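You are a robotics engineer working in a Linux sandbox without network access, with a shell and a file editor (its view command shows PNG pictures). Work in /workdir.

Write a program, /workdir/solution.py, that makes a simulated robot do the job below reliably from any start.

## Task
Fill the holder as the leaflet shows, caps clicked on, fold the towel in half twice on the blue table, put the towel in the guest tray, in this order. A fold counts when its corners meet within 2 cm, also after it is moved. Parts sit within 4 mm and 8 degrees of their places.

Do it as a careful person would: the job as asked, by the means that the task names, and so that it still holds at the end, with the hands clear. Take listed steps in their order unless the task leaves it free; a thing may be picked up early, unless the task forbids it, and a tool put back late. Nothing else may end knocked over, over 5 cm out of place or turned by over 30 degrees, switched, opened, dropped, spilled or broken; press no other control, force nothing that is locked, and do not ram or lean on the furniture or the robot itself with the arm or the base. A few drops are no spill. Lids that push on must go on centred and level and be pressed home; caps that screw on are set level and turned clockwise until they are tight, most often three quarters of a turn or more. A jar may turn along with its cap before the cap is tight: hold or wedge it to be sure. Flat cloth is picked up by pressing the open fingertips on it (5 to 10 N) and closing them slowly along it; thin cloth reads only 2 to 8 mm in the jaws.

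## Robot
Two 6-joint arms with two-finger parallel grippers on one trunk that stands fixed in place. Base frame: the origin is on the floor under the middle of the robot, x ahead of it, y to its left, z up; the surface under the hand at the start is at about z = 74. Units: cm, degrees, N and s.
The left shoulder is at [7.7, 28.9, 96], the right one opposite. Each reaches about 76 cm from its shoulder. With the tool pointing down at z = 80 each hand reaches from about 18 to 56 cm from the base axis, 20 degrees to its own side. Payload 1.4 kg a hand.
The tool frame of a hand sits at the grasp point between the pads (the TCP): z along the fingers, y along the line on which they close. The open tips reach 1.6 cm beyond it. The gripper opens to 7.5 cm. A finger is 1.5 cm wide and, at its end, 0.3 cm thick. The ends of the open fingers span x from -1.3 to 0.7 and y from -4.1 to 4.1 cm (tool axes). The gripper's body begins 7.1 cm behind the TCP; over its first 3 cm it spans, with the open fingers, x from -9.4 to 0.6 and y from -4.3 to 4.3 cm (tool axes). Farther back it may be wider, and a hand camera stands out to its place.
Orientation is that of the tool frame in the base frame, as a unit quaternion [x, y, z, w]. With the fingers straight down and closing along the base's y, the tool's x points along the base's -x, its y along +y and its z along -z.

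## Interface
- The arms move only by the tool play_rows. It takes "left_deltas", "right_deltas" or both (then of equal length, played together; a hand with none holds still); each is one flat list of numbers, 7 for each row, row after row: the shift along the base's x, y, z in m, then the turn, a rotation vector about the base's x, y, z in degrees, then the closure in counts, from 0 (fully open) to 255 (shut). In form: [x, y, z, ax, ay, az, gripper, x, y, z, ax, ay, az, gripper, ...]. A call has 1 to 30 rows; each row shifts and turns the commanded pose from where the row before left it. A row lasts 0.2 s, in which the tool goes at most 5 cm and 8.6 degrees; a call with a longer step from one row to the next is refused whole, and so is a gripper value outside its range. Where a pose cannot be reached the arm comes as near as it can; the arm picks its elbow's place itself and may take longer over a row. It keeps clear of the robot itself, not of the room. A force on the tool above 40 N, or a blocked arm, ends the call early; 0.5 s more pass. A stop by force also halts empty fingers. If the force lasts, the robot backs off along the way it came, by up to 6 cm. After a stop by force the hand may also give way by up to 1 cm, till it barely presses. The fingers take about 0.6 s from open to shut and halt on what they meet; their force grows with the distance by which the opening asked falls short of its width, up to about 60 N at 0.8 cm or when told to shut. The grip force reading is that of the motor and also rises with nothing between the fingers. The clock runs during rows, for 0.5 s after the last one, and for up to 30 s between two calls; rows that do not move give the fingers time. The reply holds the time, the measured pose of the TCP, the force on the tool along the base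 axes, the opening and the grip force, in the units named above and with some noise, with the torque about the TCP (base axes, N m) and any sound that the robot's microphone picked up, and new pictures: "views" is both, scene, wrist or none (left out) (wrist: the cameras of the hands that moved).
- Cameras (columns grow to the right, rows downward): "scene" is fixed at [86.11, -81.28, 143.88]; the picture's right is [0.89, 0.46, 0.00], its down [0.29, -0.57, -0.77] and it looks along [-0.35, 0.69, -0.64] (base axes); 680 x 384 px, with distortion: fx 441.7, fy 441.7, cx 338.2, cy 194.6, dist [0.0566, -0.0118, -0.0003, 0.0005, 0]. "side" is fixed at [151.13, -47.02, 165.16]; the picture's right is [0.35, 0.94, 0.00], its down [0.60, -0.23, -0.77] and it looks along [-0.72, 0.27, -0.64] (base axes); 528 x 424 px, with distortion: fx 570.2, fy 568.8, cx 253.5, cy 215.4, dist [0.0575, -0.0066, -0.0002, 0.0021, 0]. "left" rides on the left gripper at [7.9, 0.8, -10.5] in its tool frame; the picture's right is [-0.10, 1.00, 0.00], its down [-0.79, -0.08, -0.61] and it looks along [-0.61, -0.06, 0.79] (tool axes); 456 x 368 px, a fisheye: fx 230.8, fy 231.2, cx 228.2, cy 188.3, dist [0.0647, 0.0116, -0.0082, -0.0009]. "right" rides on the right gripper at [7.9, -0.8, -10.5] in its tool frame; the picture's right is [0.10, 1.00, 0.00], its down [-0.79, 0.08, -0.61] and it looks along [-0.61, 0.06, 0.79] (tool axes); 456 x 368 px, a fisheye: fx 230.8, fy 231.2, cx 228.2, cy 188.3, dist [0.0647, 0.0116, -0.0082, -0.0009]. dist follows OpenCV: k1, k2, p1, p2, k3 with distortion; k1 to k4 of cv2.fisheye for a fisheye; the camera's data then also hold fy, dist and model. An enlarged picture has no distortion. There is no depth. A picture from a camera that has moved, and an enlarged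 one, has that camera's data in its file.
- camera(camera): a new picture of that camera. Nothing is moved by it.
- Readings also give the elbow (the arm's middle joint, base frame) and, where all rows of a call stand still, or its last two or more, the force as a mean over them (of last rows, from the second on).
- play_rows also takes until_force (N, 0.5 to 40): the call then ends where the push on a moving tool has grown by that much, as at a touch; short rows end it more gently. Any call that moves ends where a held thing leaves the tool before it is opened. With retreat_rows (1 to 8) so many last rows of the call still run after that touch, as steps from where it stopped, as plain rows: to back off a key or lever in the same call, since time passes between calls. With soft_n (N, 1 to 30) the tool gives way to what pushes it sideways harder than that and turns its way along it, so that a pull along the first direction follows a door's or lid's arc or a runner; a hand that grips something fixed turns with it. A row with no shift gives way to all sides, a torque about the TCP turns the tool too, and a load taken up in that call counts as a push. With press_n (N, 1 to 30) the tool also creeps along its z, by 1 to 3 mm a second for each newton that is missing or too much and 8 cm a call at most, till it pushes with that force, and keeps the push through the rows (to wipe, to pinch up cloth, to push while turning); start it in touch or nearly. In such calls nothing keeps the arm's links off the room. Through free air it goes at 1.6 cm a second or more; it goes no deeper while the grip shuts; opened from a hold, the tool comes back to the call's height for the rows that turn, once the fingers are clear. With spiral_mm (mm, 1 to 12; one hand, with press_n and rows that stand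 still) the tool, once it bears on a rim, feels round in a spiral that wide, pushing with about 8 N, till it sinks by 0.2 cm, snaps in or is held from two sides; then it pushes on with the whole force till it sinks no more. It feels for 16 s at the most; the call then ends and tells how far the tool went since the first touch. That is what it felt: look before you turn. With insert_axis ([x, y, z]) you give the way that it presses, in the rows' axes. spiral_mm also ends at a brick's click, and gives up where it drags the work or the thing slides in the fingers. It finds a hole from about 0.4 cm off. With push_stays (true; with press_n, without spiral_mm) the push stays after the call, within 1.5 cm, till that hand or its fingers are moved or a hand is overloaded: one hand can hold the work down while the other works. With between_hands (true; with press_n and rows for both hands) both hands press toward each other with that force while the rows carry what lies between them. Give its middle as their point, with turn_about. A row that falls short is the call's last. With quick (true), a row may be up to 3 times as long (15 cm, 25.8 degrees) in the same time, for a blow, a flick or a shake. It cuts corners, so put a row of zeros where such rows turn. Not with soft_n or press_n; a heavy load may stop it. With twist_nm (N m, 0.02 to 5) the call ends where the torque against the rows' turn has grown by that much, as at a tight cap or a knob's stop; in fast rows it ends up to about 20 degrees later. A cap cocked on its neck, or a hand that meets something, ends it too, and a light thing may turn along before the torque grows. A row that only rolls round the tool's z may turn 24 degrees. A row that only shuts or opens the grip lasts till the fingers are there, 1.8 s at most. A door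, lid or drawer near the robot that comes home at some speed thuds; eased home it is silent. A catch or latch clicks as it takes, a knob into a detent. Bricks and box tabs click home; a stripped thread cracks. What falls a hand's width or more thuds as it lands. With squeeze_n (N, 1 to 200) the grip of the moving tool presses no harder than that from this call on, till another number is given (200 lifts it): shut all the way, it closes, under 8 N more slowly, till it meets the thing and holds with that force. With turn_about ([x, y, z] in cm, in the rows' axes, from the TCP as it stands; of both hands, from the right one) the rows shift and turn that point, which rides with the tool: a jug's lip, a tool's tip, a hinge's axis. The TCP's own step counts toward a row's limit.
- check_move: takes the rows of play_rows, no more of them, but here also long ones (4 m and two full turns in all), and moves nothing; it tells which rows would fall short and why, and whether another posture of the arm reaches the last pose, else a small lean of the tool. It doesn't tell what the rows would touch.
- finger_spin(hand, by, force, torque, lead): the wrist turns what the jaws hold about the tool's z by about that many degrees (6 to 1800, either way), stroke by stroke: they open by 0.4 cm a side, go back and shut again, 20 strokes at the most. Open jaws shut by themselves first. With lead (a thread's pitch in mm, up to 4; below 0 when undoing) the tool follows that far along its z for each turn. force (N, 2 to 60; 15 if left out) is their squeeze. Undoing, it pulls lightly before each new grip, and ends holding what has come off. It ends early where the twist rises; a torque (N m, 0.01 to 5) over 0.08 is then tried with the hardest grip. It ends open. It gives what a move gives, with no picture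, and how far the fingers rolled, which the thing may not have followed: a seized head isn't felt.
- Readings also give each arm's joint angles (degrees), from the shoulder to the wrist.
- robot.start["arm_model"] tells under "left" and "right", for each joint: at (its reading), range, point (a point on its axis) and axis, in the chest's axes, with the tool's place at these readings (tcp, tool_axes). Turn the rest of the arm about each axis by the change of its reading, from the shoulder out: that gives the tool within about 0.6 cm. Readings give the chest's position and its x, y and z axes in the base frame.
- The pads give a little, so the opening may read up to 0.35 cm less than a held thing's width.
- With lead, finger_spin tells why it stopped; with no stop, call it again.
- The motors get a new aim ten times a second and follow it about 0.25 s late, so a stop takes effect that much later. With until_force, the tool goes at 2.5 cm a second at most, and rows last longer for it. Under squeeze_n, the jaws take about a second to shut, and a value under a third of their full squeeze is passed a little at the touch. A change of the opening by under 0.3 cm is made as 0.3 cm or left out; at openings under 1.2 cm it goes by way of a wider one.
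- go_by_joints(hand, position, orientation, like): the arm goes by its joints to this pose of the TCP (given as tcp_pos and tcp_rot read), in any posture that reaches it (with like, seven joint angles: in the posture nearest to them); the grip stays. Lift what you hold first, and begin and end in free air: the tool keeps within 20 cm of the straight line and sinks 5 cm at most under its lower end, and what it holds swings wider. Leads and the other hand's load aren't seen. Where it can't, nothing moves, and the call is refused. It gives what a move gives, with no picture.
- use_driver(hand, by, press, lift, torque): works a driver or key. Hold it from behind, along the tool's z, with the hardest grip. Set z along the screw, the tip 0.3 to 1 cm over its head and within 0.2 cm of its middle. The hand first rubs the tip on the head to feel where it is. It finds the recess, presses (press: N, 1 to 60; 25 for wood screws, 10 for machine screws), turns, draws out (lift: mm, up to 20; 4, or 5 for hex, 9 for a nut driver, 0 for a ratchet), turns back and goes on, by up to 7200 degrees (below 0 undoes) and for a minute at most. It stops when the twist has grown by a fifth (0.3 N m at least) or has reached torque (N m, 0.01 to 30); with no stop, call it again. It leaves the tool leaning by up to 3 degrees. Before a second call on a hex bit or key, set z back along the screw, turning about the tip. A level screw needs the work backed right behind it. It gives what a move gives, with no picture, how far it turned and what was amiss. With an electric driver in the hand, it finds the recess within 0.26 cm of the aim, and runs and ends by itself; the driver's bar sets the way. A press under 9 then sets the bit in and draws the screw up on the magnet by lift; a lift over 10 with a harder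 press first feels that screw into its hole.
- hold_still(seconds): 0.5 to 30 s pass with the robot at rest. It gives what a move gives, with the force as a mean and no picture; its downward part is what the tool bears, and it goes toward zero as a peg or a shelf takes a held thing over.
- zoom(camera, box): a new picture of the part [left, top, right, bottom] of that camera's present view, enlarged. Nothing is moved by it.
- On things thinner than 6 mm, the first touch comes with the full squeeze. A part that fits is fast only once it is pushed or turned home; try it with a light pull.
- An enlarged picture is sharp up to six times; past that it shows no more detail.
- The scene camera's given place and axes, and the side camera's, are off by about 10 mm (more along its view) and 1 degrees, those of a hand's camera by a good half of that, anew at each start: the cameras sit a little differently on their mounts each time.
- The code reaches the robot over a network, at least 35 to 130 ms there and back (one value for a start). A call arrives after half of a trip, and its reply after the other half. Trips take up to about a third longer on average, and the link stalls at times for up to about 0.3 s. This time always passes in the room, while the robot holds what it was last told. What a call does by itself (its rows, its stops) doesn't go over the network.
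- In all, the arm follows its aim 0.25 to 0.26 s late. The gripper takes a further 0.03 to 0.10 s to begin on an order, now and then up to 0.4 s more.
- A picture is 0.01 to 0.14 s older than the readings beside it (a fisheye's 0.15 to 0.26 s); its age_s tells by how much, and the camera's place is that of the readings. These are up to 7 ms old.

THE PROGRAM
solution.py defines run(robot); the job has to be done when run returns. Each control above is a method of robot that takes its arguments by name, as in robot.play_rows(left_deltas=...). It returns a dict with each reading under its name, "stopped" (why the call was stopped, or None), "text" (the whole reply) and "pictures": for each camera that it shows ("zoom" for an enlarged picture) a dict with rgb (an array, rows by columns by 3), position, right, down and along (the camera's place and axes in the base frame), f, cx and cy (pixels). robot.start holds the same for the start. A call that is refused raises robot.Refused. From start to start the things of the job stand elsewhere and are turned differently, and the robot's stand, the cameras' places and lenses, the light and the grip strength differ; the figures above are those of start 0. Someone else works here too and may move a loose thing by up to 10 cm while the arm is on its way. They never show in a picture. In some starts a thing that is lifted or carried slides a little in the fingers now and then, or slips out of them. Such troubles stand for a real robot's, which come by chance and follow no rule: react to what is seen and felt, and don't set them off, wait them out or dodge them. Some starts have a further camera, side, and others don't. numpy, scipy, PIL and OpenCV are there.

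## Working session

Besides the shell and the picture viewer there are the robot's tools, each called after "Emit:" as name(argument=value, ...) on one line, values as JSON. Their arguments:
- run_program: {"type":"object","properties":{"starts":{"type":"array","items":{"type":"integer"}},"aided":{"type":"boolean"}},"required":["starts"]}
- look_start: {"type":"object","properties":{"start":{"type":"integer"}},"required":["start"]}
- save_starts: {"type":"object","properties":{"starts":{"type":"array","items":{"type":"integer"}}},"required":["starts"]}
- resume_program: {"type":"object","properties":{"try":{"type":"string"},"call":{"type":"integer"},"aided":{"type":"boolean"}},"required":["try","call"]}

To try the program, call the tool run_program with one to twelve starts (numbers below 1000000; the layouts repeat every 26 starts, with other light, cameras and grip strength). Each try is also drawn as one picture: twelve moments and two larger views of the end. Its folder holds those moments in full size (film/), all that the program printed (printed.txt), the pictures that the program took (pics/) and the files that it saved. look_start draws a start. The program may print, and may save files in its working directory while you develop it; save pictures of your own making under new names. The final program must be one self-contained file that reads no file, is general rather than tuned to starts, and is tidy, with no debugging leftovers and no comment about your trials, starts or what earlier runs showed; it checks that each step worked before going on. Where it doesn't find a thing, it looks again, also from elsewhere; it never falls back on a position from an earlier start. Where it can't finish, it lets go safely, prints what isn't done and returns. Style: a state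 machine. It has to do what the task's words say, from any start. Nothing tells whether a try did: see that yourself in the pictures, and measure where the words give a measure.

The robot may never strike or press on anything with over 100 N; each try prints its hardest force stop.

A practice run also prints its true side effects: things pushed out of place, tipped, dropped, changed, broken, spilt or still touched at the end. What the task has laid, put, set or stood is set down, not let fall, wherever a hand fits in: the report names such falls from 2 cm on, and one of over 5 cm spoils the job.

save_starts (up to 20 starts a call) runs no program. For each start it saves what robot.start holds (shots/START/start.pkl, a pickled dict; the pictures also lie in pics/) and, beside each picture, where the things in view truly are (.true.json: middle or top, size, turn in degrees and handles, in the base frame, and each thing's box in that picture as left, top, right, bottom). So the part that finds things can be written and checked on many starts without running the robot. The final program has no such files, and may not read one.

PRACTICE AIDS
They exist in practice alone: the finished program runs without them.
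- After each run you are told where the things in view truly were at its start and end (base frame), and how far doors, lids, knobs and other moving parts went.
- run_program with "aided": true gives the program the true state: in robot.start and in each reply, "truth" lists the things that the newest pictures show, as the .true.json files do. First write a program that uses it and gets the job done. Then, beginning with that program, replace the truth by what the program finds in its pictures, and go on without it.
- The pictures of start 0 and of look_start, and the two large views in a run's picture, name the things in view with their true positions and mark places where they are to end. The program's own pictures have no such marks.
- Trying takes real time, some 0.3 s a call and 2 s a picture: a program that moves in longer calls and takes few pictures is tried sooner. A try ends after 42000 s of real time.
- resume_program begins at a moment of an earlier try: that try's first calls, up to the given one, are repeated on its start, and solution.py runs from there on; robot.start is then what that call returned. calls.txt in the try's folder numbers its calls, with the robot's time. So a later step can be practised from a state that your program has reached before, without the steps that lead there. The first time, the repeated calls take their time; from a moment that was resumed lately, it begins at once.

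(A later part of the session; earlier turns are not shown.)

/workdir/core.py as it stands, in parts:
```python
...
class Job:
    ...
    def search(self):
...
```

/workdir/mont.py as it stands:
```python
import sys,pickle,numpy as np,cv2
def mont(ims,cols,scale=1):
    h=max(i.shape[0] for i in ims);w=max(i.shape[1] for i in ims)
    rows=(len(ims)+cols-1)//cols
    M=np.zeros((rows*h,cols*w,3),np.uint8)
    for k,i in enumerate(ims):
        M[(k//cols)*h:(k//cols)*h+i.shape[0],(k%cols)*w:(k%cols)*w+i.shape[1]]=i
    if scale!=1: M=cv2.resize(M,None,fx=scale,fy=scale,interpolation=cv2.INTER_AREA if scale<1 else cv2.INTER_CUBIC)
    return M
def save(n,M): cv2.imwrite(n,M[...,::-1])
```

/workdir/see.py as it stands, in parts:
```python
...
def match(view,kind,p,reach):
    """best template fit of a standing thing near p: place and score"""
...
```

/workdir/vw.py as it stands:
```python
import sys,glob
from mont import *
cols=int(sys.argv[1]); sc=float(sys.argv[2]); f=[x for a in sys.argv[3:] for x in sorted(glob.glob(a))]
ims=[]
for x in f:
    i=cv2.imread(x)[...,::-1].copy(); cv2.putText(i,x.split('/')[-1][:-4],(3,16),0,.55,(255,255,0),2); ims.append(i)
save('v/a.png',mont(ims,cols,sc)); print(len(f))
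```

```bash
cd /workdir && for d in runs/064_*; do echo "== $d"; grep -h -E "FINISH|## box" $d/log.txt | cut -c1-260; grep -h "^==" $d/log.txt | awk '{print $2}' | grep -v -E "choose|pick|put|view_towel|recover" | uniq -c | awk '{printf "%s%s ", $2, ($1>1?"x"$1:"")}'; echo; done; python st.py 064 | awk '!s[$0]++'
```

```text
== runs/064_start168
  ## box [13.1 40.6 12.3] tray -56.6
  ## box [13.3 20.4 12.7] tray -39.3
  ## box [13.5 20.  12.3] tray 1.9
  ## FINISH real 1369 refolds 0 unfoldings 2 [[45.9, -34.1, 74.8], [45.7, -33.5, 75.8], [47.3, -32.8, 77.5], [47.7, -33.6, 74.8]] open 0.25 d03,12 1.9 1.7 01,23 0.6 0.9 02,13 1.9 2.0
survey inspect fold_lengthwise spread_out shake_out fold_lengthwise fold_across stow shake_out fold_lengthwise spread_out shake_out fold_lengthwise spread_out shake_out fold_lengthwise spread_out shake_out fold_lengthwise spread_out shake_out fold_lengthwise spread_out shake_out fold_lengthwise spread_out shake_out fold_lengthwise spread_out shake_out fold_lengthwise spread_out shake_out fold_lengthwise spread_out shake_out fold_lengthwise spread_out shake_out fold_lengthwise spread_out shake_out fold_lengthwise spread_out shake_out fold_lengthwise spread_out shake_out fold_lengthwise spread_out shake_out fold_lengthwise spread_out shake_out fold_lengthwise spread_out shake_out fold_lengthwise spread_out shake_out fold_lengthwise spread_out shake_out fold_lengthwise spread_out shake_out fold_lengthwise spread_out shake_out fold_lengthwise spread_out shake_out fold_lengthwise spread_out shake_out fold_lengthwise spread_out shake_out fold_lengthwise spread_out shake_out give_up 
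== runs/064_start170
  ## box [13.1 40.4 12.3] tray -61.5
  ## box [14.1 20.4 13.3] tray -44.9
  ## box [14.8 20.2 12. ] tray 1.3
  ## FINISH real 3044 refolds 0 unfoldings 15 [[63.7, -30.5, 74.8], [63.6, -31.1, 75.2], [63.7, -30.1, 76.1], [65.8, -29.7, 74.8]] open 0.26 d03,12 2.2 1.0 01,23 0.6 2.1 02,13 0.4 2.6
survey searchx7 inspect fold_lengthwise spread_out shake_out fold_lengthwise spread_out fold_lengthwise spread_out fold_lengthwise spread_out fold_lengthwisex2 spread_out fold_lengthwise spread_out shake_out fold_lengthwise spread_out fold_lengthwise spread_out fold_lengthwise spread_out fold_lengthwise spread_out fold_lengthwise spread_out fold_lengthwise spread_out shake_out fold_lengthwise spread_out fold_lengthwise fold_across stow finish 
== runs/064_start173
  ## box [13.2 40.2 12.5] tray -46.4
  ## box [13.3 20.4 12.7] tray -31.8
  ## box [14.3 20.4 12.5] tray 1.2
  ## FINISH real 1922 refolds 0 unfoldings 5 [[65.0, -34.1, 75.0], [65.3, -34.6, 75.5], [65.4, -33.3, 76.9], [65.0, -33.1, 74.8]] open 0.27 d03,12 1.0 1.3 01,23 0.6 0.4 02,13 0.9 1.5
  ## box [13.5 40.9 12.5] tray -47.2
  ## box [14.2 20.5 13. ] tray -31.7
  ## box [14.5 20.8 13.5] tray 0.8
  ## FINISH real 2855 refolds 0 unfoldings 3 [[65.7, -33.8, 76.4], [65.8, -33.6, 74.8], [64.6, -33.9, 75.4], [66.2, -35.4, 75.6]] open 0.27 d03,12 1.7 1.2 01,23 0.2 2.2 02,13 1.1 1.8
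survey inspect fold_lengthwise spread_out shake_out fold_lengthwise spread_out fold_lengthwise spread_out fold_lengthwise spread_out fold_lengthwise fold_across stow shake_out fold_lengthwise spread_out fold_lengthwise fold_across stow finish 
== runs/064_start175
  ## box [13.7 40.3 12.4] tray -49.4
  ## box [13.2 20.  12.3] tray -30.6
  ## box [13.  19.5 11.6] tray 1.4
  ## FINISH real 1834 refolds 0 unfoldings 5 [[29.9, -27.6, 74.8], [29.8, -28.2, 76.7], [28.7, -27.7, 76.0], [28.7, -28.1, 74.8]] open 0.26 d03,12 1.3 1.2 01,23 0.6 0.4 02,13 1.2 1.1
  ## box [13.3 39.9 12.5] tray -50.0
  ## box [13.3 20.1 12.5] tray -31.6
  ## box [13.1 19.8 12. ] tray 1.8
  ## FINISH real 2763 refolds 0 unfoldings 4 [[29.9, -28.7, 75.7], [30.0, -28.5, 74.8], [31.1, -28.2, 74.8], [30.7, -29.0, 76.9]] open 0.25 d03,12 0.9 1.1 01,23 0.2 0.9 02,13 1.3 0.9
survey inspect fold_lengthwise spread_out shake_out fold_lengthwise spread_out fold_lengthwise spread_out fold_lengthwise spread_out fold_lengthwise fold_across stow shake_out fold_lengthwise spread_out fold_lengthwise spread_out fold_lengthwise fold_across stow finish 
== runs/064_start178
  ## box [13.1 40.6 12.6] tray -48.5
  ## box [13.5 20.5 12.7] tray -29.8
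  ## box [13.7 20.  11.5] tray 2.2
  ## FINISH real 1654 refolds 0 unfoldings 4 [[35.4, -24.3, 76.6], [34.8, -24.0, 74.8], [34.3, -23.6, 75.3], [33.9, -24.6, 75.9]] open 0.27 d03,12 1.5 0.6 01,23 0.7 1.1 02,13 1.3 1.1
  ## box [12.9 40.5 12.5] tray -48.9
  ## box [13.5 20.6 13. ] tray -29.9
  ## box [13.8 19.8 13.1] tray 1.9
  ## FINISH real 2410 refolds 0 unfoldings 3 [[34.0, -23.8, 74.8], [34.9, -24.9, 77.3], [33.4, -25.7, 76.0], [33.3, -24.1, 75.3]] open 0.27 d03,12 0.8 1.7 01,23 1.4 1.6 02,13 2.0 1.8
survey search inspect fold_lengthwise spread_out shake_out fold_lengthwise spread_out fold_lengthwise spread_out fold_lengthwise fold_across stow shake_out fold_lengthwise spread_out fold_lengthwise fold_across stow finish 
== runs/064_start180
  ## box [13.2 40.8 12.4] tray -47.5
  ## box [13.  20.  12.2] tray -29.3
  ## box [13.3 19.9 12.6] tray 2.2
  ## FINISH real 1581 refolds 0 unfoldings 3 [[30.8, -25.8, 74.8], [30.5, -24.9, 76.9], [29.9, -24.0, 75.6], [29.4, -24.3, 74.8]] open 0.27 d03,12 2.1 1.1 01,23 0.9 0.6 02,13 2.0 1.3
  ## box [13.1 41.  12.7] tray -45.8
  ## box [13.2 19.8 12.3] tray -27.8
  ## box [13.4 19.9 12.4] tray 2.4
  ## FINISH real 2691 refolds 0 unfoldings 6 [[30.4, -24.8, 75.1], [31.0, -24.5, 75.7], [32.1, -24.9, 76.8], [31.8, -24.7, 74.8]] open 0.27 d03,12 1.4 1.2 01,23 0.7 0.4 02,13 1.7 0.8
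survey searchx11 shift_towel search inspect fold_lengthwise spread_out shake_out fold_lengthwise spread_out fold_lengthwise fold_across stow shake_out fold_lengthwise spread_out fold_lengthwise spread_out shake_out fold_lengthwise spread_out fold_lengthwise spread_out fold_lengthwise fold_across stow finish 
== runs/064_start184
  ## box [13.2 40.3 12.5] tray -47.5
  ## box [13.  20.5 12.5] tray -28.6
  ## box [13.6 19.8 12.6] tray 1.3
  ## FINISH real 1482 refolds 0 unfoldings 3 [[35.1, -3.5, 75.7], [35.2, -3.3, 75.1], [36.3, -3.2, 74.8], [35.8, -3.8, 76.9]] open 0.26 d03,12 0.8 1.1 01,23 0.2 0.8 02,13 1.2 0.8
  ## box [13.2 40.6 12.6] tray -48.6
  ## box [13.2 20.2 12.4] tray -29.5
  ## box [13.2 19.8 12.6] tray 1.1
  ## FINISH real 2573 refolds 0 unfoldings 4 [[35.6, -2.9, 75.1], [35.5, -2.6, 75.9], [36.4, -2.9, 76.6], [36.6, -2.4, 74.8]] open 0.26 d03,12 1.1 0.9 01,23 0.3 0.5 02,13 0.8 1.1
survey inspect fold_lengthwise spread_out shake_out fold_lengthwise spread_out fold_lengthwise fold_across stow shake_out fold_lengthwise spread_out fold_lengthwise spread_out fold_lengthwise fold_across stow finish 
== runs/064_start185
  ## box [13.  40.8 12.5] tray -49.8
  ## box [14.  20.2 13. ] tray -32.3
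  ## box [14.3 19.7 13. ] tray 1.0
  ## FINISH real 1656 refolds 0 unfoldings 4 [[42.2, -33.3, 74.8], [41.8, -33.8, 76.8], [40.9, -33.6, 76.0], [41.4, -32.7, 74.9]] open 0.27 d03,12 1.0 0.9 01,23 0.6 1.0 02,13 1.3 1.2
survey inspect fold_lengthwise spread_out shake_out fold_lengthwise spread_out fold_lengthwise spread_out fold_lengthwise fold_across stow shake_out fold_lengthwise spread_out shake_out fold_lengthwise spread_out shake_out fold_lengthwise spread_out shake_out fold_lengthwise spread_out shake_out fold_lengthwise spread_out shake_out fold_lengthwise spread_out shake_out fold_lengthwise spread_out shake_out fold_lengthwise spread_out shake_out fold_lengthwise spread_out shake_out fold_lengthwise spread_out shake_out fold_lengthwise spread_out shake_out fold_lengthwise spread_out shake_out fold_lengthwise spread_out shake_out fold_lengthwise spread_out shake_out fold_lengthwise spread_out shake_out fold_lengthwise spread_out shake_out fold_lengthwise spread_out shake_out fold_lengthwise spread_out shake_out fold_lengthwise spread_out shake_out fold_lengthwise spread_out shake_out fold_lengthwise spread_out shake_out fold_lengthwise spread_out shake_out fold_lengthwise spread_out shake_out fold_lengthwise spread_out shake_out give_up 
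== runs/064_start186
  ## box [13.1 40.1 12.5] tray -60.9
  ## box [13.3 21.  12.7] tray -43.2
  ## box [14.6 20.  14.1] tray 1.7
  ## FINISH real 1183 refolds 0 unfoldings 2 [[55.4, 7.7, 76.4], [54.9, 6.9, 74.8], [53.9, 6.8, 75.5], [55.0, 6.2, 76.6]] open 0.26 d03,12 1.6 1.0 01,23 0.9 1.3 02,13 1.7 0.7
survey inspect fold_lengthwise spread_out shake_out fold_lengthwise fold_across stow shake_out fold_lengthwise spread_out fold_lengthwise spread_out shake_out fold_lengthwise spread_out fold_lengthwise spread_out fold_lengthwise spread_out shake_out fold_lengthwisex4 spread_out fold_lengthwise spread_out fold_lengthwise spread_out shake_out fold_lengthwise spread_out fold_lengthwise spread_out fold_lengthwise spread_out shake_out fold_lengthwise 
== runs/064_start189
  ## box [13.2 40.5 12.5] tray -54.2
  ## box [14.  20.4 13.2] tray -37.8
  ## box [14.  21.8 11.4] tray -0.4
  ## FINISH real 1415 refolds 0 unfoldings 3 [[66.1, -18.1, 74.8], [66.7, -18.0, 77.0], [66.9, -19.3, 76.6], [66.1, -18.8, 75.3]] open 0.26 d03,12 0.7 1.3 01,23 0.6 0.9 02,13 1.4 1.0
survey inspect fold_lengthwise spread_out shake_out fold_lengthwise spread_out fold_lengthwise fold_across stow shake_out fold_lengthwise spread_out shake_out fold_lengthwise spread_out shake_out fold_lengthwise spread_out shake_out fold_lengthwise spread_out shake_out fold_lengthwise spread_out shake_out fold_lengthwise spread_out shake_out fold_lengthwise spread_out shake_out fold_lengthwise spread_out shake_out fold_lengthwise spread_out shake_out fold_lengthwise spread_out shake_out fold_lengthwise spread_out shake_out fold_lengthwise spread_out shake_out fold_lengthwise spread_out shake_out fold_lengthwise spread_out shake_out fold_lengthwise spread_out shake_out fold_lengthwise spread_out shake_out fold_lengthwise spread_out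 shake_out fold_lengthwise spread_out shake_out fold_lengthwise spread_out shake_out fold_lengthwise spread_out shake_out fold_lengthwise spread_out shake_out fold_lengthwise spread_out shake_out fold_lengthwise spread_out shake_out fold_lengthwise spread_out shake_out give_up 
== runs/064_start190
survey inspect fold_lengthwise spread_out shake_out fold_lengthwise spread_out fold_lengthwise spread_out shake_out fold_lengthwise spread_out fold_lengthwise spread_out fold_lengthwise spread_out shake_out fold_lengthwise spread_out fold_lengthwise spread_out give_up 
== runs/064_start191
  ## box [13.5 40.6 12.4] tray -50.9
  ## box [13.8 20.8 12.8] tray -33.5
  ## box [13.5 20.3 12.2] tray 1.5
  ## FINISH real 1824 refolds 0 unfoldings 5 [[38.0, -30.2, 75.7], [37.7, -29.3, 75.1], [38.7, -28.9, 74.8], [38.8, -30.4, 76.6]] open 0.26 d03,12 0.8 1.1 01,23 0.9 1.5 02,13 1.5 1.6
  ## box [13.2 40.5 12.5] tray -51.7
  ## box [13.2 20.3 12.5] tray -35.3
  ## box [13.8 19.7 12. ] tray 2.1
  ## FINISH real 2588 refolds 0 unfoldings 3 [[37.4, -29.6, 75.0], [37.0, -29.6, 75.5], [38.3, -28.9, 76.9], [38.2, -29.1, 74.8]] open 0.27 d03,12 0.9 1.5 01,23 0.4 0.2 02,13 1.1 1.3
survey inspect fold_lengthwise spread_out shake_out fold_lengthwise spread_out fold_lengthwise spread_out fold_lengthwise spread_out fold_lengthwise fold_across stow shake_out fold_lengthwise spread_out fold_lengthwise fold_across stow finish 

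tart168 317 1: [-0.   0.5] [-0.1  0.9] len 39.5 2: [-0.2 -1.7  0.3] [-0.3 -1.4  0.8] [ 0.1 -1.3  1.5] [ 0.  -2.6  2.4] 3: [0.6 1.8 0.8] [0.  2.  1.8] [-0.8  0.5  3.5] 
tart170 753 1: [ 0.1 -0.3] [-0.1  0.8] len 39.7 2: [-0.2 -2.6  0.5] [-0.1 -2.6  1. ] [ 0.3 -2.1  1.6] [-0.  -3.4  2.2] 3: [-1.   2.   0.8] [-0.7  2.5  1.2] [-1.3  1.7  2.1] 
tart173 403 1: [ 0.7 -0.1] [-0.4  0.7] len 39.6 2: [-0.1 -1.8  0.3] [ 0.4 -1.7  0.9] [ 0.5 -1.5  1.5] [ 0.6 -3.2  2.5] 3: [0.3 1.  1. ] [0.7 1.3 1.5] [0.4 0.1 2.9] 
tart173 559 1: [-1.1 -0.7] [0.5 0.2] len 39.5 2: [ 0.2 -0.9  0.3] [-1.  -1.6  0.9] [ 0.9 -0.9  1.9] [ 0.1 -2.7  1.8] 3: [-1.   0.7  1.4] [0.9 1.6 1.6] [-0.   0.2  2.4] 
tart175 406 1: [ 0.8 -0. ] [-1.3  1.1] len 39.7 2: [-0.1 -1.7  0.3] [ 0.5 -1.3  0.5] [ 0.3 -1.3  1.8] [ 0.6 -2.5  2.1] 3: [0.6 1.1 0.8] [0.2 1.2 2. ] [0.6 0.  2.7] 
tart175 595 1: [ 0.3 -0.2] [-0.9  0.9] len 39.7 2: [-0.1 -1.3  0.3] [ 0.  -1.5  0.8] [ 0.4 -1.3  1.7] [ 0.5 -2.6  2.5] 3: [0.4 1.1 0.8] [0.6 1.1 1.7] [0.8 0.3 2.9] 
tart178 378 1: [-0.2 -0.1] [0.  0.4] len 39.5 2: [-0.1 -1.2  0.4] [-0.2 -1.3  1. ] [ 1.1 -0.7  1.9] [ 0.7 -2.3  2.2] 3: [-0.4  0.5  1.3] [0.6 0.9 1.9] [ 0.3 -0.6  2.6] 
tart178 534 1: [ 0.3 -0.4] [-0.2  0.4] len 39.6 2: [-0.  -1.1  0.3] [ 0.3 -1.4  1. ] [ 1.6 -0.9  1.8] [ 0.9 -2.6  2.8] 3: [0.3 0.7 1.3] [1.9 0.5 2. ] [ 1.1 -0.9  3.3] 
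tart180 372 1: [0.3 0.2] [-1.1  1.5] len 39.8 2: [ 0.  -1.3  0.3] [ 0.1 -1.   0.8] [ 0.1 -0.9  1.7] [ 0.7 -1.9  2.2] 3: [-0.6  2.   0.8] [-1.1  1.7  1.6] [-0.6  0.7  2.9] 
tart180 608 1: [0.7 0.3] [-0.7  1. ] len 39.7 2: [-0.  -1.4  0.3] [ 0.6 -1.1  0.8] [ 0.1 -1.2  1.3] [ 0.  -2.4  2.3] 3: [0.8 1.2 1.1] [0.2 0.8 1.7] [ 0.  -0.4  2.8] 
tart184 329 1: [ 0.1 -0. ] [-0.3  0.6] len 39.7 2: [-0.  -1.4  0.3] [-0.  -1.3  0.9] [ 0.2 -1.   1.4] [ 0.4 -2.2  2.6] 3: [0.2 1.1 1.1] [0.4 1.2 1.7] [0.6 0.5 2.9] 
tart184 520 1: [ 0.4 -0. ] [-0.6  0.9] len 39.7 2: [-0.2 -1.8  0.3] [ 0.2 -1.6  0.9] [-0.2 -1.6  1.6] [-0.  -2.7  2.3] 3: [0.6 0.9 1.1] [0.3 1.1 1.9] [0.5 0.1 2.6] 
tart185 377 1: [-0.2  0.1] [0.  0.8] len 39.4 2: [-0.  -0.9  0.3] [-0.3 -0.8  0.8] [ 0.9 -0.4  1.7] [ 0.6 -1.9  2.3] 3: [-0.1  1.   0.9] [0.9 1.  2. ] [0.6 0.1 2.8] 
tart186 283 1: [-0.6 -0.3] [-0.   0.4] len 39.6 2: [-0.2 -1.   0.3] [-0.8 -1.3  1.1] [ 0.4 -1.9  2.3] [-0.5 -3.8  1.8] 3: [-0.5  0.8  1.5] [0.6 0.4 2.6] [-0.3 -0.9  2.4] 
tart189 328 1: [0.2 0. ] [-0.2  0.9] len 39.7 2: [-0.1 -1.7  0.3] [ 0.1 -1.6  0.8] [ 1.  -1.4  1.9] [ 0.5 -2.6  2.1] 3: [0.2 0.7 1.3] [1.1 0.9 2.6] [ 0.5 -0.3  3. ] 
tart191 410 1: [-0.   0.4] [-1.2  1.1] len 39.7 2: [-0.1 -1.4  0.3] [-0.1 -1.1  0.9] [ 1.1 -0.6  1.6] [ 1.6 -1.6  2.3] 3: [-0.   1.1  1.1] [0.9 1.1 1.7] [1.4 0.5 2.6] 
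tart191 564 1: [ 0.2 -0. ] [-0.5  0.6] len 39.7 2: [-0.2 -1.8  0.3] [-0.  -2.   0.9] [-0.  -1.6  1.4] [-0.1 -3.3  2.3] 3: [0.2 0.9 1. ] [0.  1.3 1.5] [-0.1 -0.2  2.9] 
```

```bash
cd /workdir && python vw.py 4 1.0 'runs/064_start190/t[0-9]*' && ./tl 064_start190 | tail -70 | cut -c1-220
```

```text
8

### 064_start190
254 A271 open 0.26 [c2 x x c3* x x x] | nip_hem op 4.2 L calls 6 gap 0.38 58.0 stray [0 0.1] nip [1.9 -2.3 0.3] tilt 12 side 1 {0: [2.9,-1.8,0.4],3: [5.2,5.5,0.3]} 
270 A527 open 0.51 [c2* x c0* x*] | nip_hem op 5.0 L calls 10 gap 0.23 58.2 stray [0.1 0.1] nip [6.6 -2.1 -0 ] tilt 27 side 1 {0: [6.6,-1.6,0.5],3: [-2.2,-5.2,0.3]} | nip_hem op 4.2 R calls 10 gap 0.53 11.9 stray [0 0.] 
306 A448 open 0.47 [c2 x c0 c3* c1*] | nip_hem op 3.2 L calls 6 gap 0.3 35.1 stray [-0.1 -0 ] nip [2 -3.8 -0.9] tilt 20 side -1 {2: [2.4,-2.9,-1.3]} 
326 A526 open 0.54 [c0* c3* c2 x] | nip_hem op 5.0 L calls 10 gap 0.84 9.2 stray [-0 0.2] nip [6.6 -2.3 0.4] tilt 43 side 1 {} | nip_hem op 4.2 R calls 10 gap 0.53 8.2 stray [0.2 0.1] nip [1.7 -1.7 0.3] tilt -11 side -1 
354 A427 open 0.37 [x c2* c1 c3* c0] | nip_hem op 5.0 L calls 10 gap 0.27 58.0 stray [-0 0.] nip [6.6 -1.7 0 ] tilt 42 side 1 {2: [7.4,-1.1,1.0]} | nip_hem op 5.0 R calls 10 gap 0.23 52.9 stray [-0 0.1] nip [6.4 -1.7 0.2
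388 A434 open 0.45 [c0 c2* c1* c3*] | nip_hem op 5.0 L calls 6 gap 0.84 25.1 stray [-0 -0.1] nip [6.5 -2 0.2] tilt 35 side 1 {} 
408 A505 open 0.52 [c0* x* x c2] | nip_hem op 5.0 L calls 10 gap 0.72 8.9 stray [-0.1 0 ] nip [6.5 -1.9 0.3] tilt 44 side 1 {} | nip_hem op 4.2 R calls 10 gap 0.61 13.5 stray [0.3 -0.1] nip [2.1 -1.6 0.3] tilt -10 side -
436 A406 open 0.39 [c0 x x c2 c1* c3] | nip_hem op 5.0 L calls 10 gap 0.61 7.6 stray [0 0.] nip [6.6 -2.2 0.2] tilt 43 side 1 {} | nip_hem op 5.0 R calls 10 gap 0.11 57.3 stray [-0 0.1] nip [7 -2.3 0.2] tilt 37 side -1 {
```

View /workdir/v/a.png

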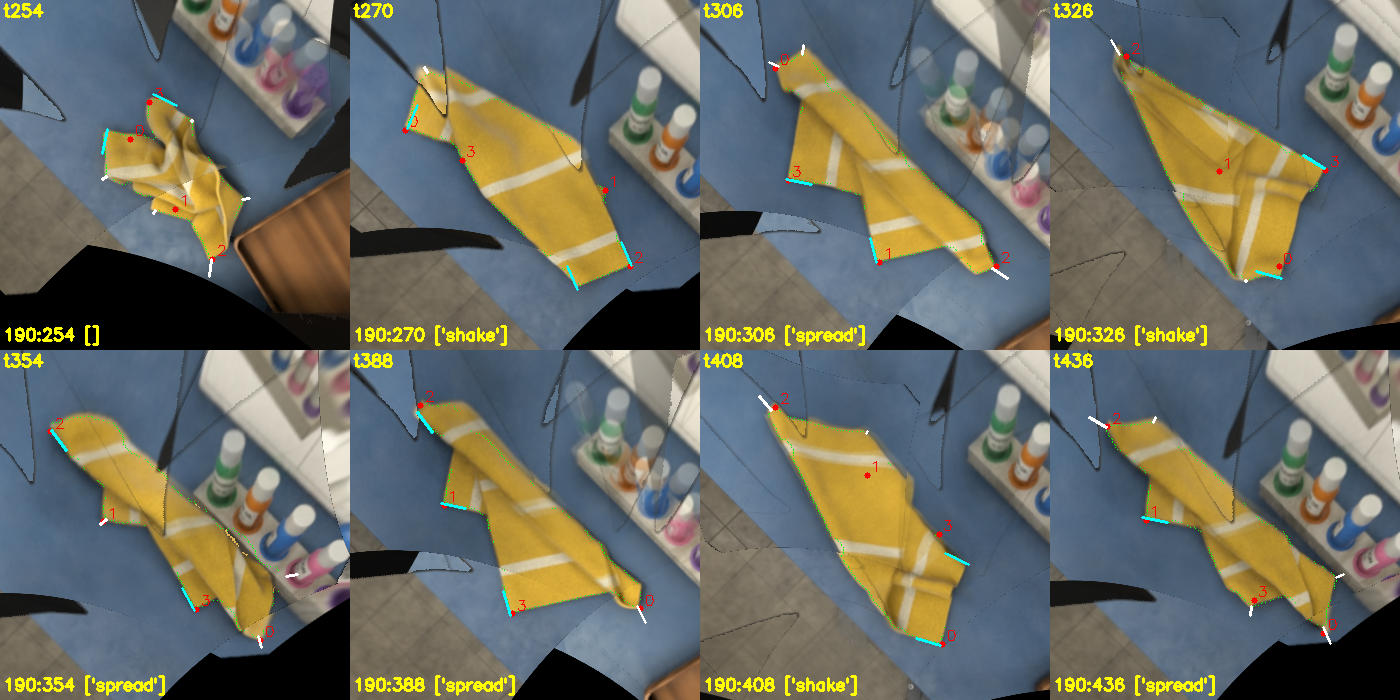

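```bash
cd /workdir && cat q16.py; python q16.py 190:306 190:354 190:388 190:436 2>&1 | cut -c1-200; ./lw 064_start190 436 462 230
```

```text
from rp import *
import re
for a in sys.argv[1:]:
    s,n=a.split(':'); n=int(n); run=os.path.basename(sorted(glob.glob('runs/*_start'+s))[-1]); job=snap(run,n); f=job.towel
    L=open(f'runs/{run}/log.txt').read().split(' call %d real'%n)[0]; TC=np.array(eval(re.findall(r'## view.*?(\[\[.*?\]\])',L)[-1]))
    w=lambda t:'c%d:%.1f%s'%(norm((TC-t.point)[:,:2]).argmin(),norm((TC-t.point)[:,:2]).min(),'*'*int(t.flat)); print(a,job.unfoldings[-4:],job.spread_site[1])
    for p in sorted(combinations(job.tips,2),key=lambda p:-f.promise(*p)):
        d=norm(p[0].point-p[1].point)
        if d>29:
            ex=[(round(t.corner.points_to(o.point)),round(f.stripe(Corner(flat_pose(*t.point[:2],azimuth(o.point-t.point)+90*t.corner.side),t.corner.side),LONG/2-.5),2)) for t,o in(p,p[::-1]) if t.flat]
            print('   ',w(p[0]),w(p[1]),'span %.0f promise %.2f'%(d,f.promise(*p)),ex,plan_spread(job.arms,p,job.spread_site[0]) is not None)
190:306 ['shake', 'spread'] 22
    c2:0.7 c0:0.6 span 47 promise 1.15 [] True
    c2:0.7 c0:4.8 span 46 promise 1.13 [] False
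    c2:0.7 c3:0.8* span 36 promise 0.03 [(13, 0.44)] True
    c0:4.8 c1:0.4* span 35 promise -0.21 [(7, 0.25)] False
    c0:0.6 c1:0.4* span 35 promise -0.22 [(14, 0.38)] True
190:354 ['shake', 'spread', 'shake', 'spread'] 22
    c2:1.1* c0:0.7 span 47 promise 1.34 [(9, 0.19)] True
    c0:10.9 c2:1.1* span 45 promise 1.33 [(22, 0.38)] False
    c2:1.1* c3:0.6* span 37 promise 0.29 [(3, 0.5), (9, 0.44)] True
    c1:0.7 c0:0.7 span 31 promise -0.33 [] True
    c0:10.9 c1:0.7 span 30 promise -0.39 [] False
190:388 ['spread', 'shake', 'spread', 'spread'] 22
    c0:0.6 c2:0.2* span 47 promise 1.44 [(13, 0.06)] True
    c2:0.2* c3:0.4* span 36 promise 0.18 [(10, 0.44), (9, 0.31)] True
    c0:0.6 c1:0.8* span 35 promise -0.04 [(17, 0.44)] True
190:436 ['spread', 'spread', 'shake', 'spread'] 22
    c0:1.0 c2:0.2 span 47 promise 1.34 [] True
    c0:9.2 c2:0.2 span 44 promise 1.15 [] True
    c0:1.0 c2:7.3 span 43 promise 0.91 [] False
    c2:0.2 c3:1.2 span 37 promise 0.47 [] True
    c0:1.0 c1:0.7* span 33 promise 0.39 [(19, 0.5)] True
    c0:9.2 c2:7.3 span 38 promise 0.29 [] False
    c2:7.3 c3:1.2 span 33 promise -0.18 [] False
    c0:9.2 c1:0.7* span 32 promise -0.56 [(5, 0.06)] True
436 camera left _look2>look>picture
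  ## view area 406 views 2 -> fold_lengthwise [[39.1, -11.8, 74.7], [57.1, 16.6, 75.0], [72.1, 22.7, 74.5], [44.4, -0.7, 74.3]] open 0.39 d03,12 12.3 16.2 01,23 33.6 36.3 02,13 47.7 21.5
  ## tips [('c0:1.0', 0.67, 0.25, 0.5), ('c0:9.2', 0.68, 0.36, 0.8), ('c2:7.3', 0.68, 0.39, 0.9), ('c2:0.2', 0.71, 0.24, 0.9), ('c1:0.7', 0.81, 0.32, 0.8), ('c3:1.2', 0.68, 0.36, 1.0)]
== fold_lengthwise call 436 real 1756
== spread_out call 436 real 1756
437 t803 hover>travel 14  l [68.94 19.77 86.09] F[ 1.4 -0.2  0.1] gap 4.98/0.0 
438 camera left _look2>look>picture
439 t805 take_hold>hover>line 4  l [69.24 22.18 79.87] F[-3.3  0.5  1.1] gap 4.98/0.2 
440 t806 take_hold>hover>approach 4  l [69.3  22.29 77.76] F[-3.1  0.4  0.8] gap 4.98/0.1 
441 t811 hover>travel 19  r [ 45.93 -10.2   86.09] F[-0.3 -0.2 -0.1] gap 4.94/0.0 
442 camera right _look2>look>picture
443 t812 take_hold>hover>line 4  r [ 44.66 -11.97  79.67] F[ 0.  -0.2  0.9] gap 4.94/0.1 
444 t814 take_hold>hover>approach 4  r [ 44.8  -11.95  77.53] F[-0.1 -0.4  0.4] gap 4.94/0.0 
445 t815 spread_out>take_hold>take_hold 6 {'squeeze_n': 200} l [69.13 22.27 75.8 ] F[-2.7 -0.4  7.6] gap 4.98/0.0 r [ 44.66 -12.    76.01] F[-2.2 -0.2  9.9] gap 4.94/0.1 
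446 t823 spread_out>take_hold>take_hold 9  l [69.14 21.71 75.64] F[-1.   1.9  7.3] gap 0.61/7.6 r [ 45.43 -11.64  75.56] F[ 0.  -1.3  7. ] gap 0.11/57.3 
      nip_hem ## op 5.0 left calls 10 gap 0.61 7.6 stray [0. 0.] nip [ 6.6 -2.2  0.2] tilt 43 side 1 {}
      nip_hem ## op 5.0 right calls 10 gap 0.11 57.3 stray [-0.   0.1] nip [ 7.  -2.3  0.2] tilt 37 side -1 {0: [3.0, 1.1, 0.5]}
447 t829 spread_out>sweep>sweep 28  l [ 52.52  32.03 103.67] F[-0.3  0.7 -0.1] gap 0.38/57.6 r [ 27.63   5.5  104.68] F[ 0.4 -1.4 -0.3] gap 0.11/58.0 
448 t830 lay_out>stretch>widen 2  l [ 52.8   32.49 103.89] F[-2.3 -0.7 -1. ] gap 0.38/57.5 r [ 27.22   5.14 104.21] F[0.8 1.1 0.1] gap 0.11/57.7 
449 t831 lay_out>stretch>widen 2  l [ 53.28  33.13 103.85] F[-1.3 -1.2 -1.7] gap 0.38/58.4 r [ 26.67   4.59 104.34] F[0.6 0.4 0.6] gap 0.11/57.7 
450 t832 lay_out>stretch>widen 2  l [ 53.82  33.56 103.86] F[-0.8 -0.3 -0.6] gap 0.38/57.9 r [ 26.16   4.08 104.33] F[1.4 1.2 0.7] gap 0.11/57.4 
451 t833 lay_out>stretch>widen 2  l [ 54.36  34.2  103.92] F[-1.5 -1.5 -1.7] gap 0.38/57.6 r [ 25.63   3.53 104.39] F[-0.4  1.4  0.1] gap 0.0/44.7 stopped in row 2 (right hand): the held thing left the tool; 
452 t834 lay_out>stretch>widen 2  l [ 54.71  34.77 103.72] F[-1.3 -0.5 -1.3] gap 0.38/57.9 r [ 25.17   3.1  104.19] F[ 0.3  0.2 -0.5] gap 0.0/44.4 
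453 t835 lay_out>stretch>widen 2  l [ 55.18  35.34 103.73] F[-1.5 -0.9 -0.6] gap 0.38/58.2 r [ 24.64   2.53 104.24] F[0.8 1.  0.3] gap 0.0/45.0 
454 t836 lay_out>stretch>widen 2  l [ 55.74  35.94 103.64] F[-1.1 -0.7 -2.2] gap 0.38/57.5 r [ 24.11   1.98 104.23] F[-0.1  1.   0.7] gap 0.0/44.6 
   TROUBLE the towel has slipped from the fingers
== recover call 454 real 1839
455 t839 put_down>sweep>sweep 15  l [61.39 30.6  78.4 ] F[-0.6  0.4  0.3] gap 0.38/58.0 
456 t841 put_down>release>release 6  l [61.39 30.6  78.42] F[-0.5  0.   0. ] gap 4.14/0.0 
457 t843 release>rise>line 7  l [61.11 30.5  84.64] F[ 0.6 -0.8 -0.7] gap 4.14/0.1 
  ## released [[47.0, 36.9, 0.3], [36.3, 35.0, 0.4], [49.9, 55.7, 0.7], [61.5, 39.7, 0.7]] open 0.37 d03,12 14.8 24.8 01,23 10.9 19.8 02,13 19.0 25.6
      release 
458 t844 recover>rise>line 1  l [60.86 30.48 84.83] F[ 1.3 -0.4 -1. ] gap 4.14/0.0 
== view_towel call 458 real 1869
459 t849 park>travel 23  r [ 20.1  -50.53 100.21] F[-0.5 -0.4  0. ] gap 0.0/44.6 
460 t850 rise>line 1  l [60.51 30.37 84.92] F[0.3 0.  0.4] gap 4.14/0.1 
461 t852 look_at>travel 8  l [54.8  13.64 94.72] F[1.5 0.1 0.6] gap 7.45/0.1 
462 camera left _look2>look>picture
```

```bash
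cd /workdir && python vw.py 6 0.72 'runs/064_start170/t[0-9]*' 'runs/064_start186/t[0-9]*'
```

```text
39
```

View /workdir/v/a.png

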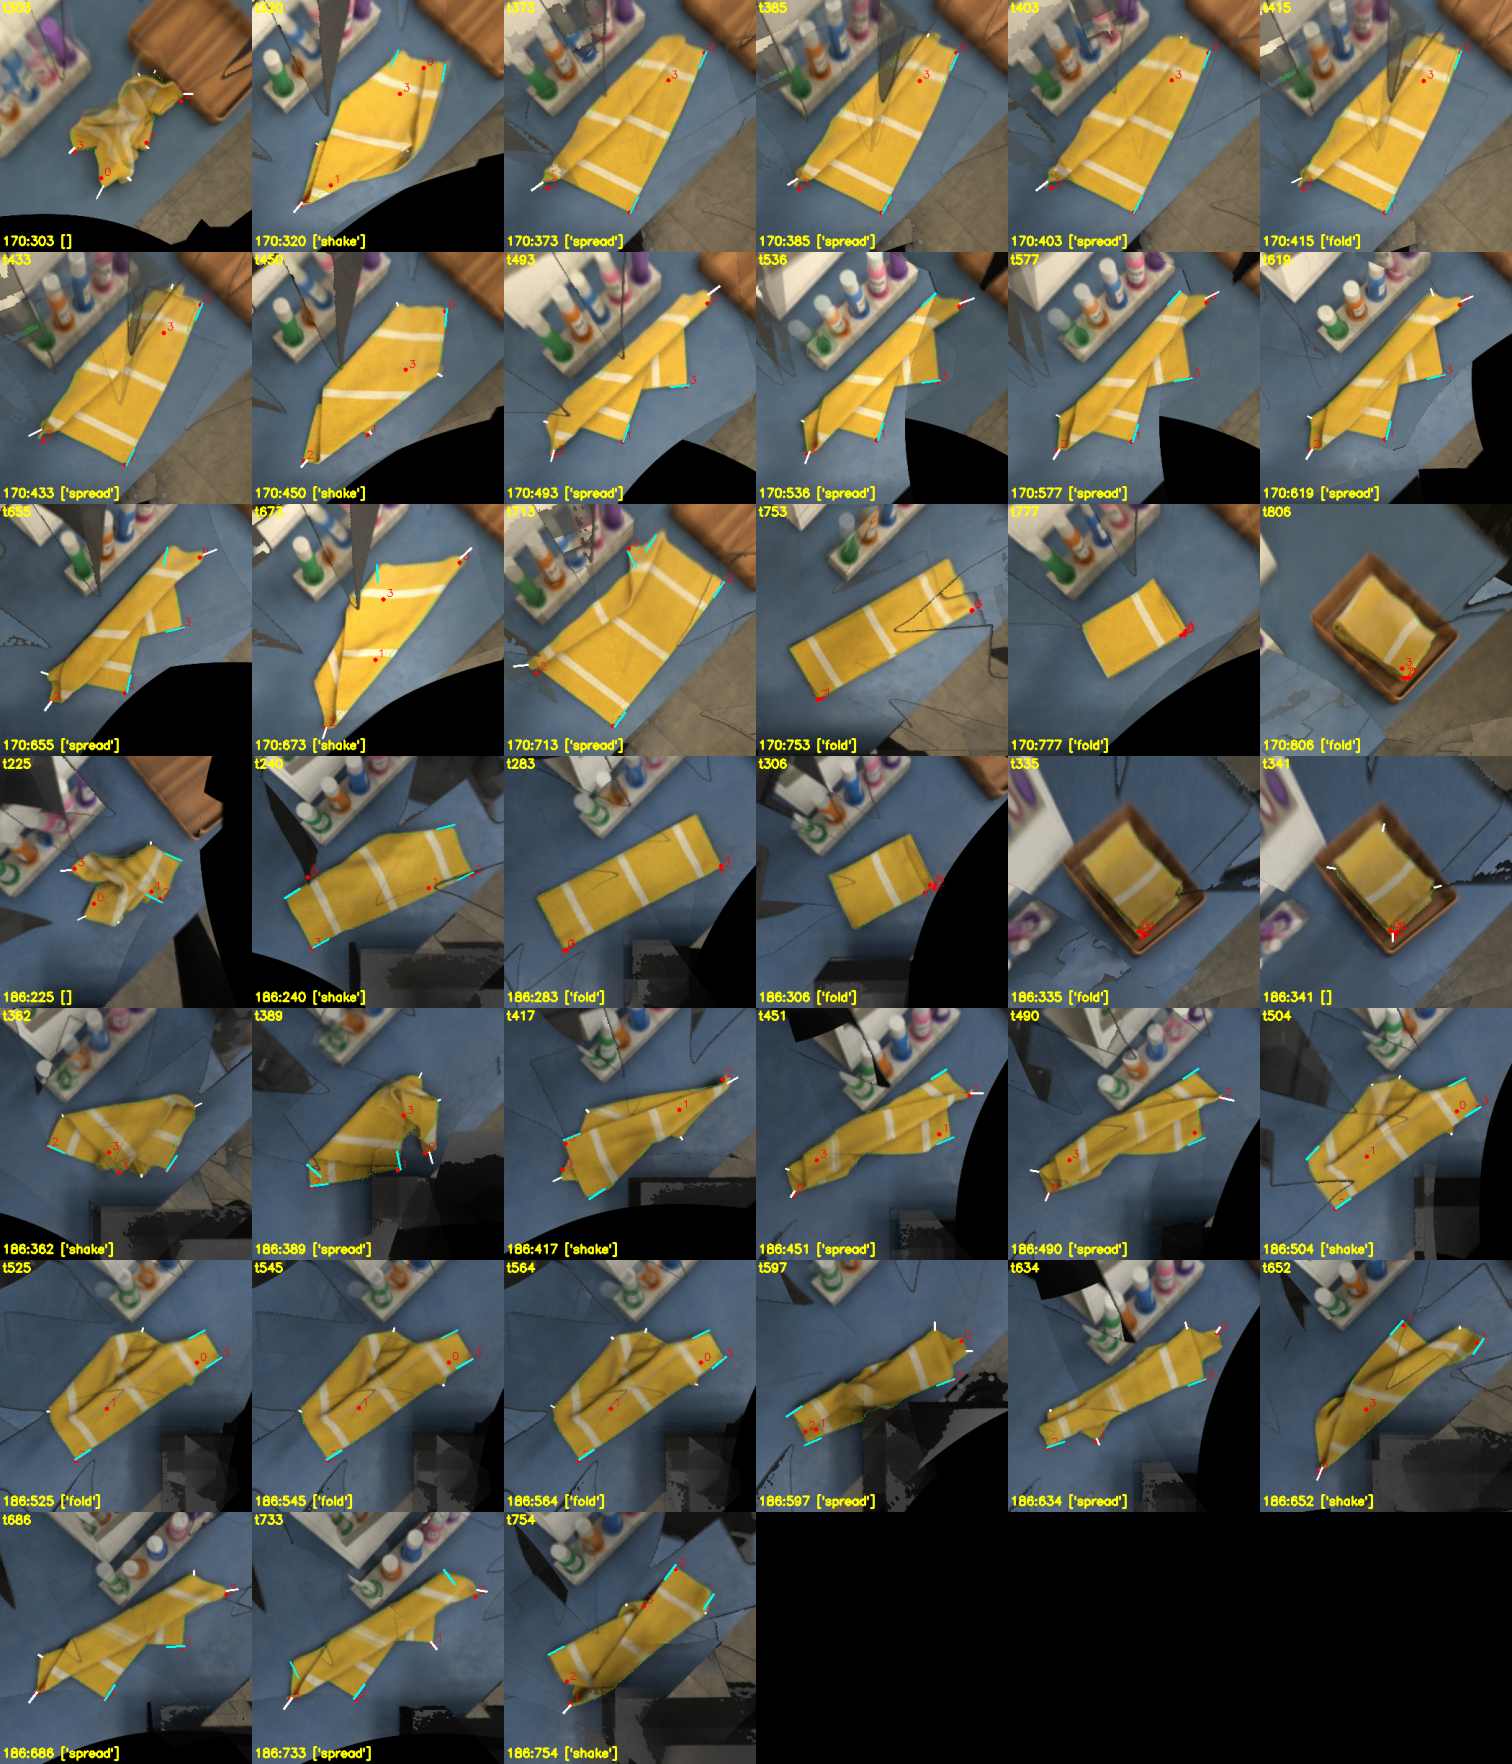

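```bash
cd /workdir && cat > q20.py <<'E'
# list top-downs that follow a diagonal lay
import sys,glob,re
out=[]
for r in sys.argv[1:]:
  for d in sorted(glob.glob('runs/%s_*'%r)):
    span=None;call=0
    for l in open(d+'/log.txt'):
        m=re.match(r'(\d+) ',l)
        if m: call=int(m[1])
        m=re.search(r'stretch ## ([\d.]+)',l)
        if m: span=float(m[1])
        if '## view' in l and span:
            dd=[float(x) for x in l.split('02,13')[1].split()]
            if max(dd)>45 and min(dd)<35: out.append('%s/t%03d.png'%(d,call)); print(d,call,span,dd,file=sys.stderr)
            span=None
print(' '.join(out))
E
python vw.py 7 0.6 $(python q20.py 061 062 064 2>/tmp/e); cat /tmp/e
```

```text
29
runs/062_start150 290 42.3 [46.2, 24.3]
runs/062_start151 580 44.3 [18.4, 45.9]
runs/062_start152 307 44.2 [46.9, 25.4]
runs/062_start153 297 42.1 [31.5, 45.4]
runs/062_start157 498 45.1 [47.2, 19.9]
runs/062_start157 586 44.8 [47.6, 16.7]
runs/062_start158 284 44.6 [18.6, 45.5]
runs/062_start158 321 42.9 [27.9, 45.2]
runs/062_start161 598 44.3 [22.9, 45.3]
runs/062_start162 369 44.9 [47.8, 20.5]
runs/062_start162 588 44.9 [47.3, 23.2]
runs/062_start167 461 44.4 [23.8, 46.7]
runs/062_start167 494 42.8 [27.4, 45.5]
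runs/064_start170 373 40.8 [46.2, 30.6]
runs/064_start170 493 44.3 [47.7, 18.9]
runs/064_start173 327 41.6 [45.4, 31.3]
runs/064_start175 361 38.2 [47.8, 26.3]
runs/064_start178 304 45.0 [47.2, 24.6]
runs/064_start180 484 44.7 [22.2, 45.5]
runs/064_start184 288 35.9 [28.3, 47.0]
runs/064_start185 304 44.3 [46.8, 19.1]
runs/064_start186 634 44.6 [45.3, 27.5]
runs/064_start186 686 44.5 [47.7, 20.7]
runs/064_start186 733 44.7 [47.3, 21.1]
runs/064_start189 287 40.3 [46.2, 34.2]
runs/064_start190 306 44.3 [47.5, 19.6]
runs/064_start190 354 40.0 [47.3, 20.4]
runs/064_start190 388 45.2 [47.8, 20.5]
runs/064_start190 436 42.4 [47.7, 21.5]
```

View /workdir/v/a.png

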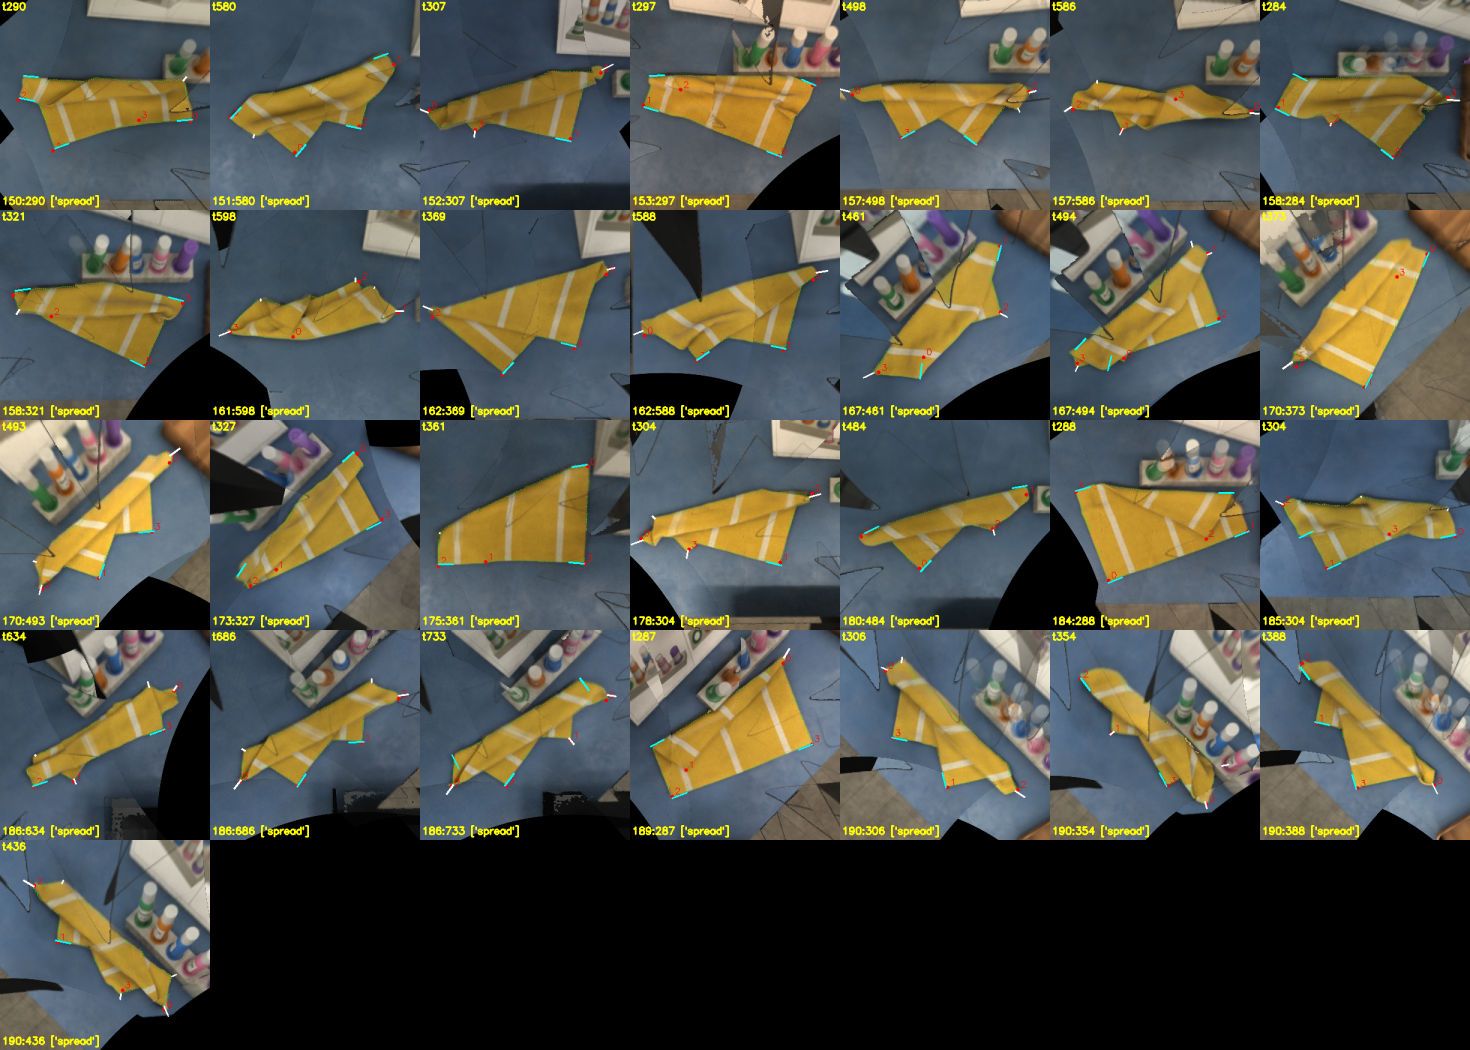

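```bash
cd /workdir && cat > q21.py <<'E'
# chain of unfolding actions with true corners held
import sys,glob,re,numpy as np
for r in sys.argv[1:]:
  for d in sorted(glob.glob('runs/%s_*'%r)):
    out=[];held=[];st=None;tr=''
    for l in open(d+'/log.txt'):
        if l.startswith('=='):
            s=l.split()[1]
            if s not in('view_towel','recover'): st=s
        if 'nip_hem' in l:
            c=eval(l[l.index('{'):]); nip=np.array([float(x) for x in re.search(r'nip \[(.*?)\]',l)[1].split()])
            c=[k for k,v in c.items() if np.hypot(*(np.array(v)-nip)[:2])<5.5]; op=re.search(r'op ([\d.]+)',l)[1]
            held.append((''.join(map(str,c)) or 'x')+{'3.5':'h','4.2':'s','5.0':'m','3.2':'t','7.0':''}.get(op,'?'))
        if 'TROUBLE' in l: tr='!'
        if '## view' in l:
            o=re.search(r'open ([\d.]+)',l)
            if held or tr and st in('spread_out','fold_lengthwise'): out.append('%s(%s)%s%s'%({'shake_out':'sh','spread_out':'sp','fold_lengthwise':'F1','fold_across':'F2'}.get(st,st),','.join(held),tr,o[1][1:] if o else '') if st not in('fold_across','stow') else st[:4]+tr)
            held=[];tr=''
    print(d[5:],' '.join(out))
E
python q21.py 061 062 064
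```

```text
Traceback (most recent call last):
  File "/workdir/q21.py", line 11, in <module>
    c=eval(l[l.index('{'):]); nip=np.array([float(x) for x in re.search(r'nip \[(.*?)\]',l)[1].split()])
             ~~~~~~~^^^^^
ValueError: substring not found
```

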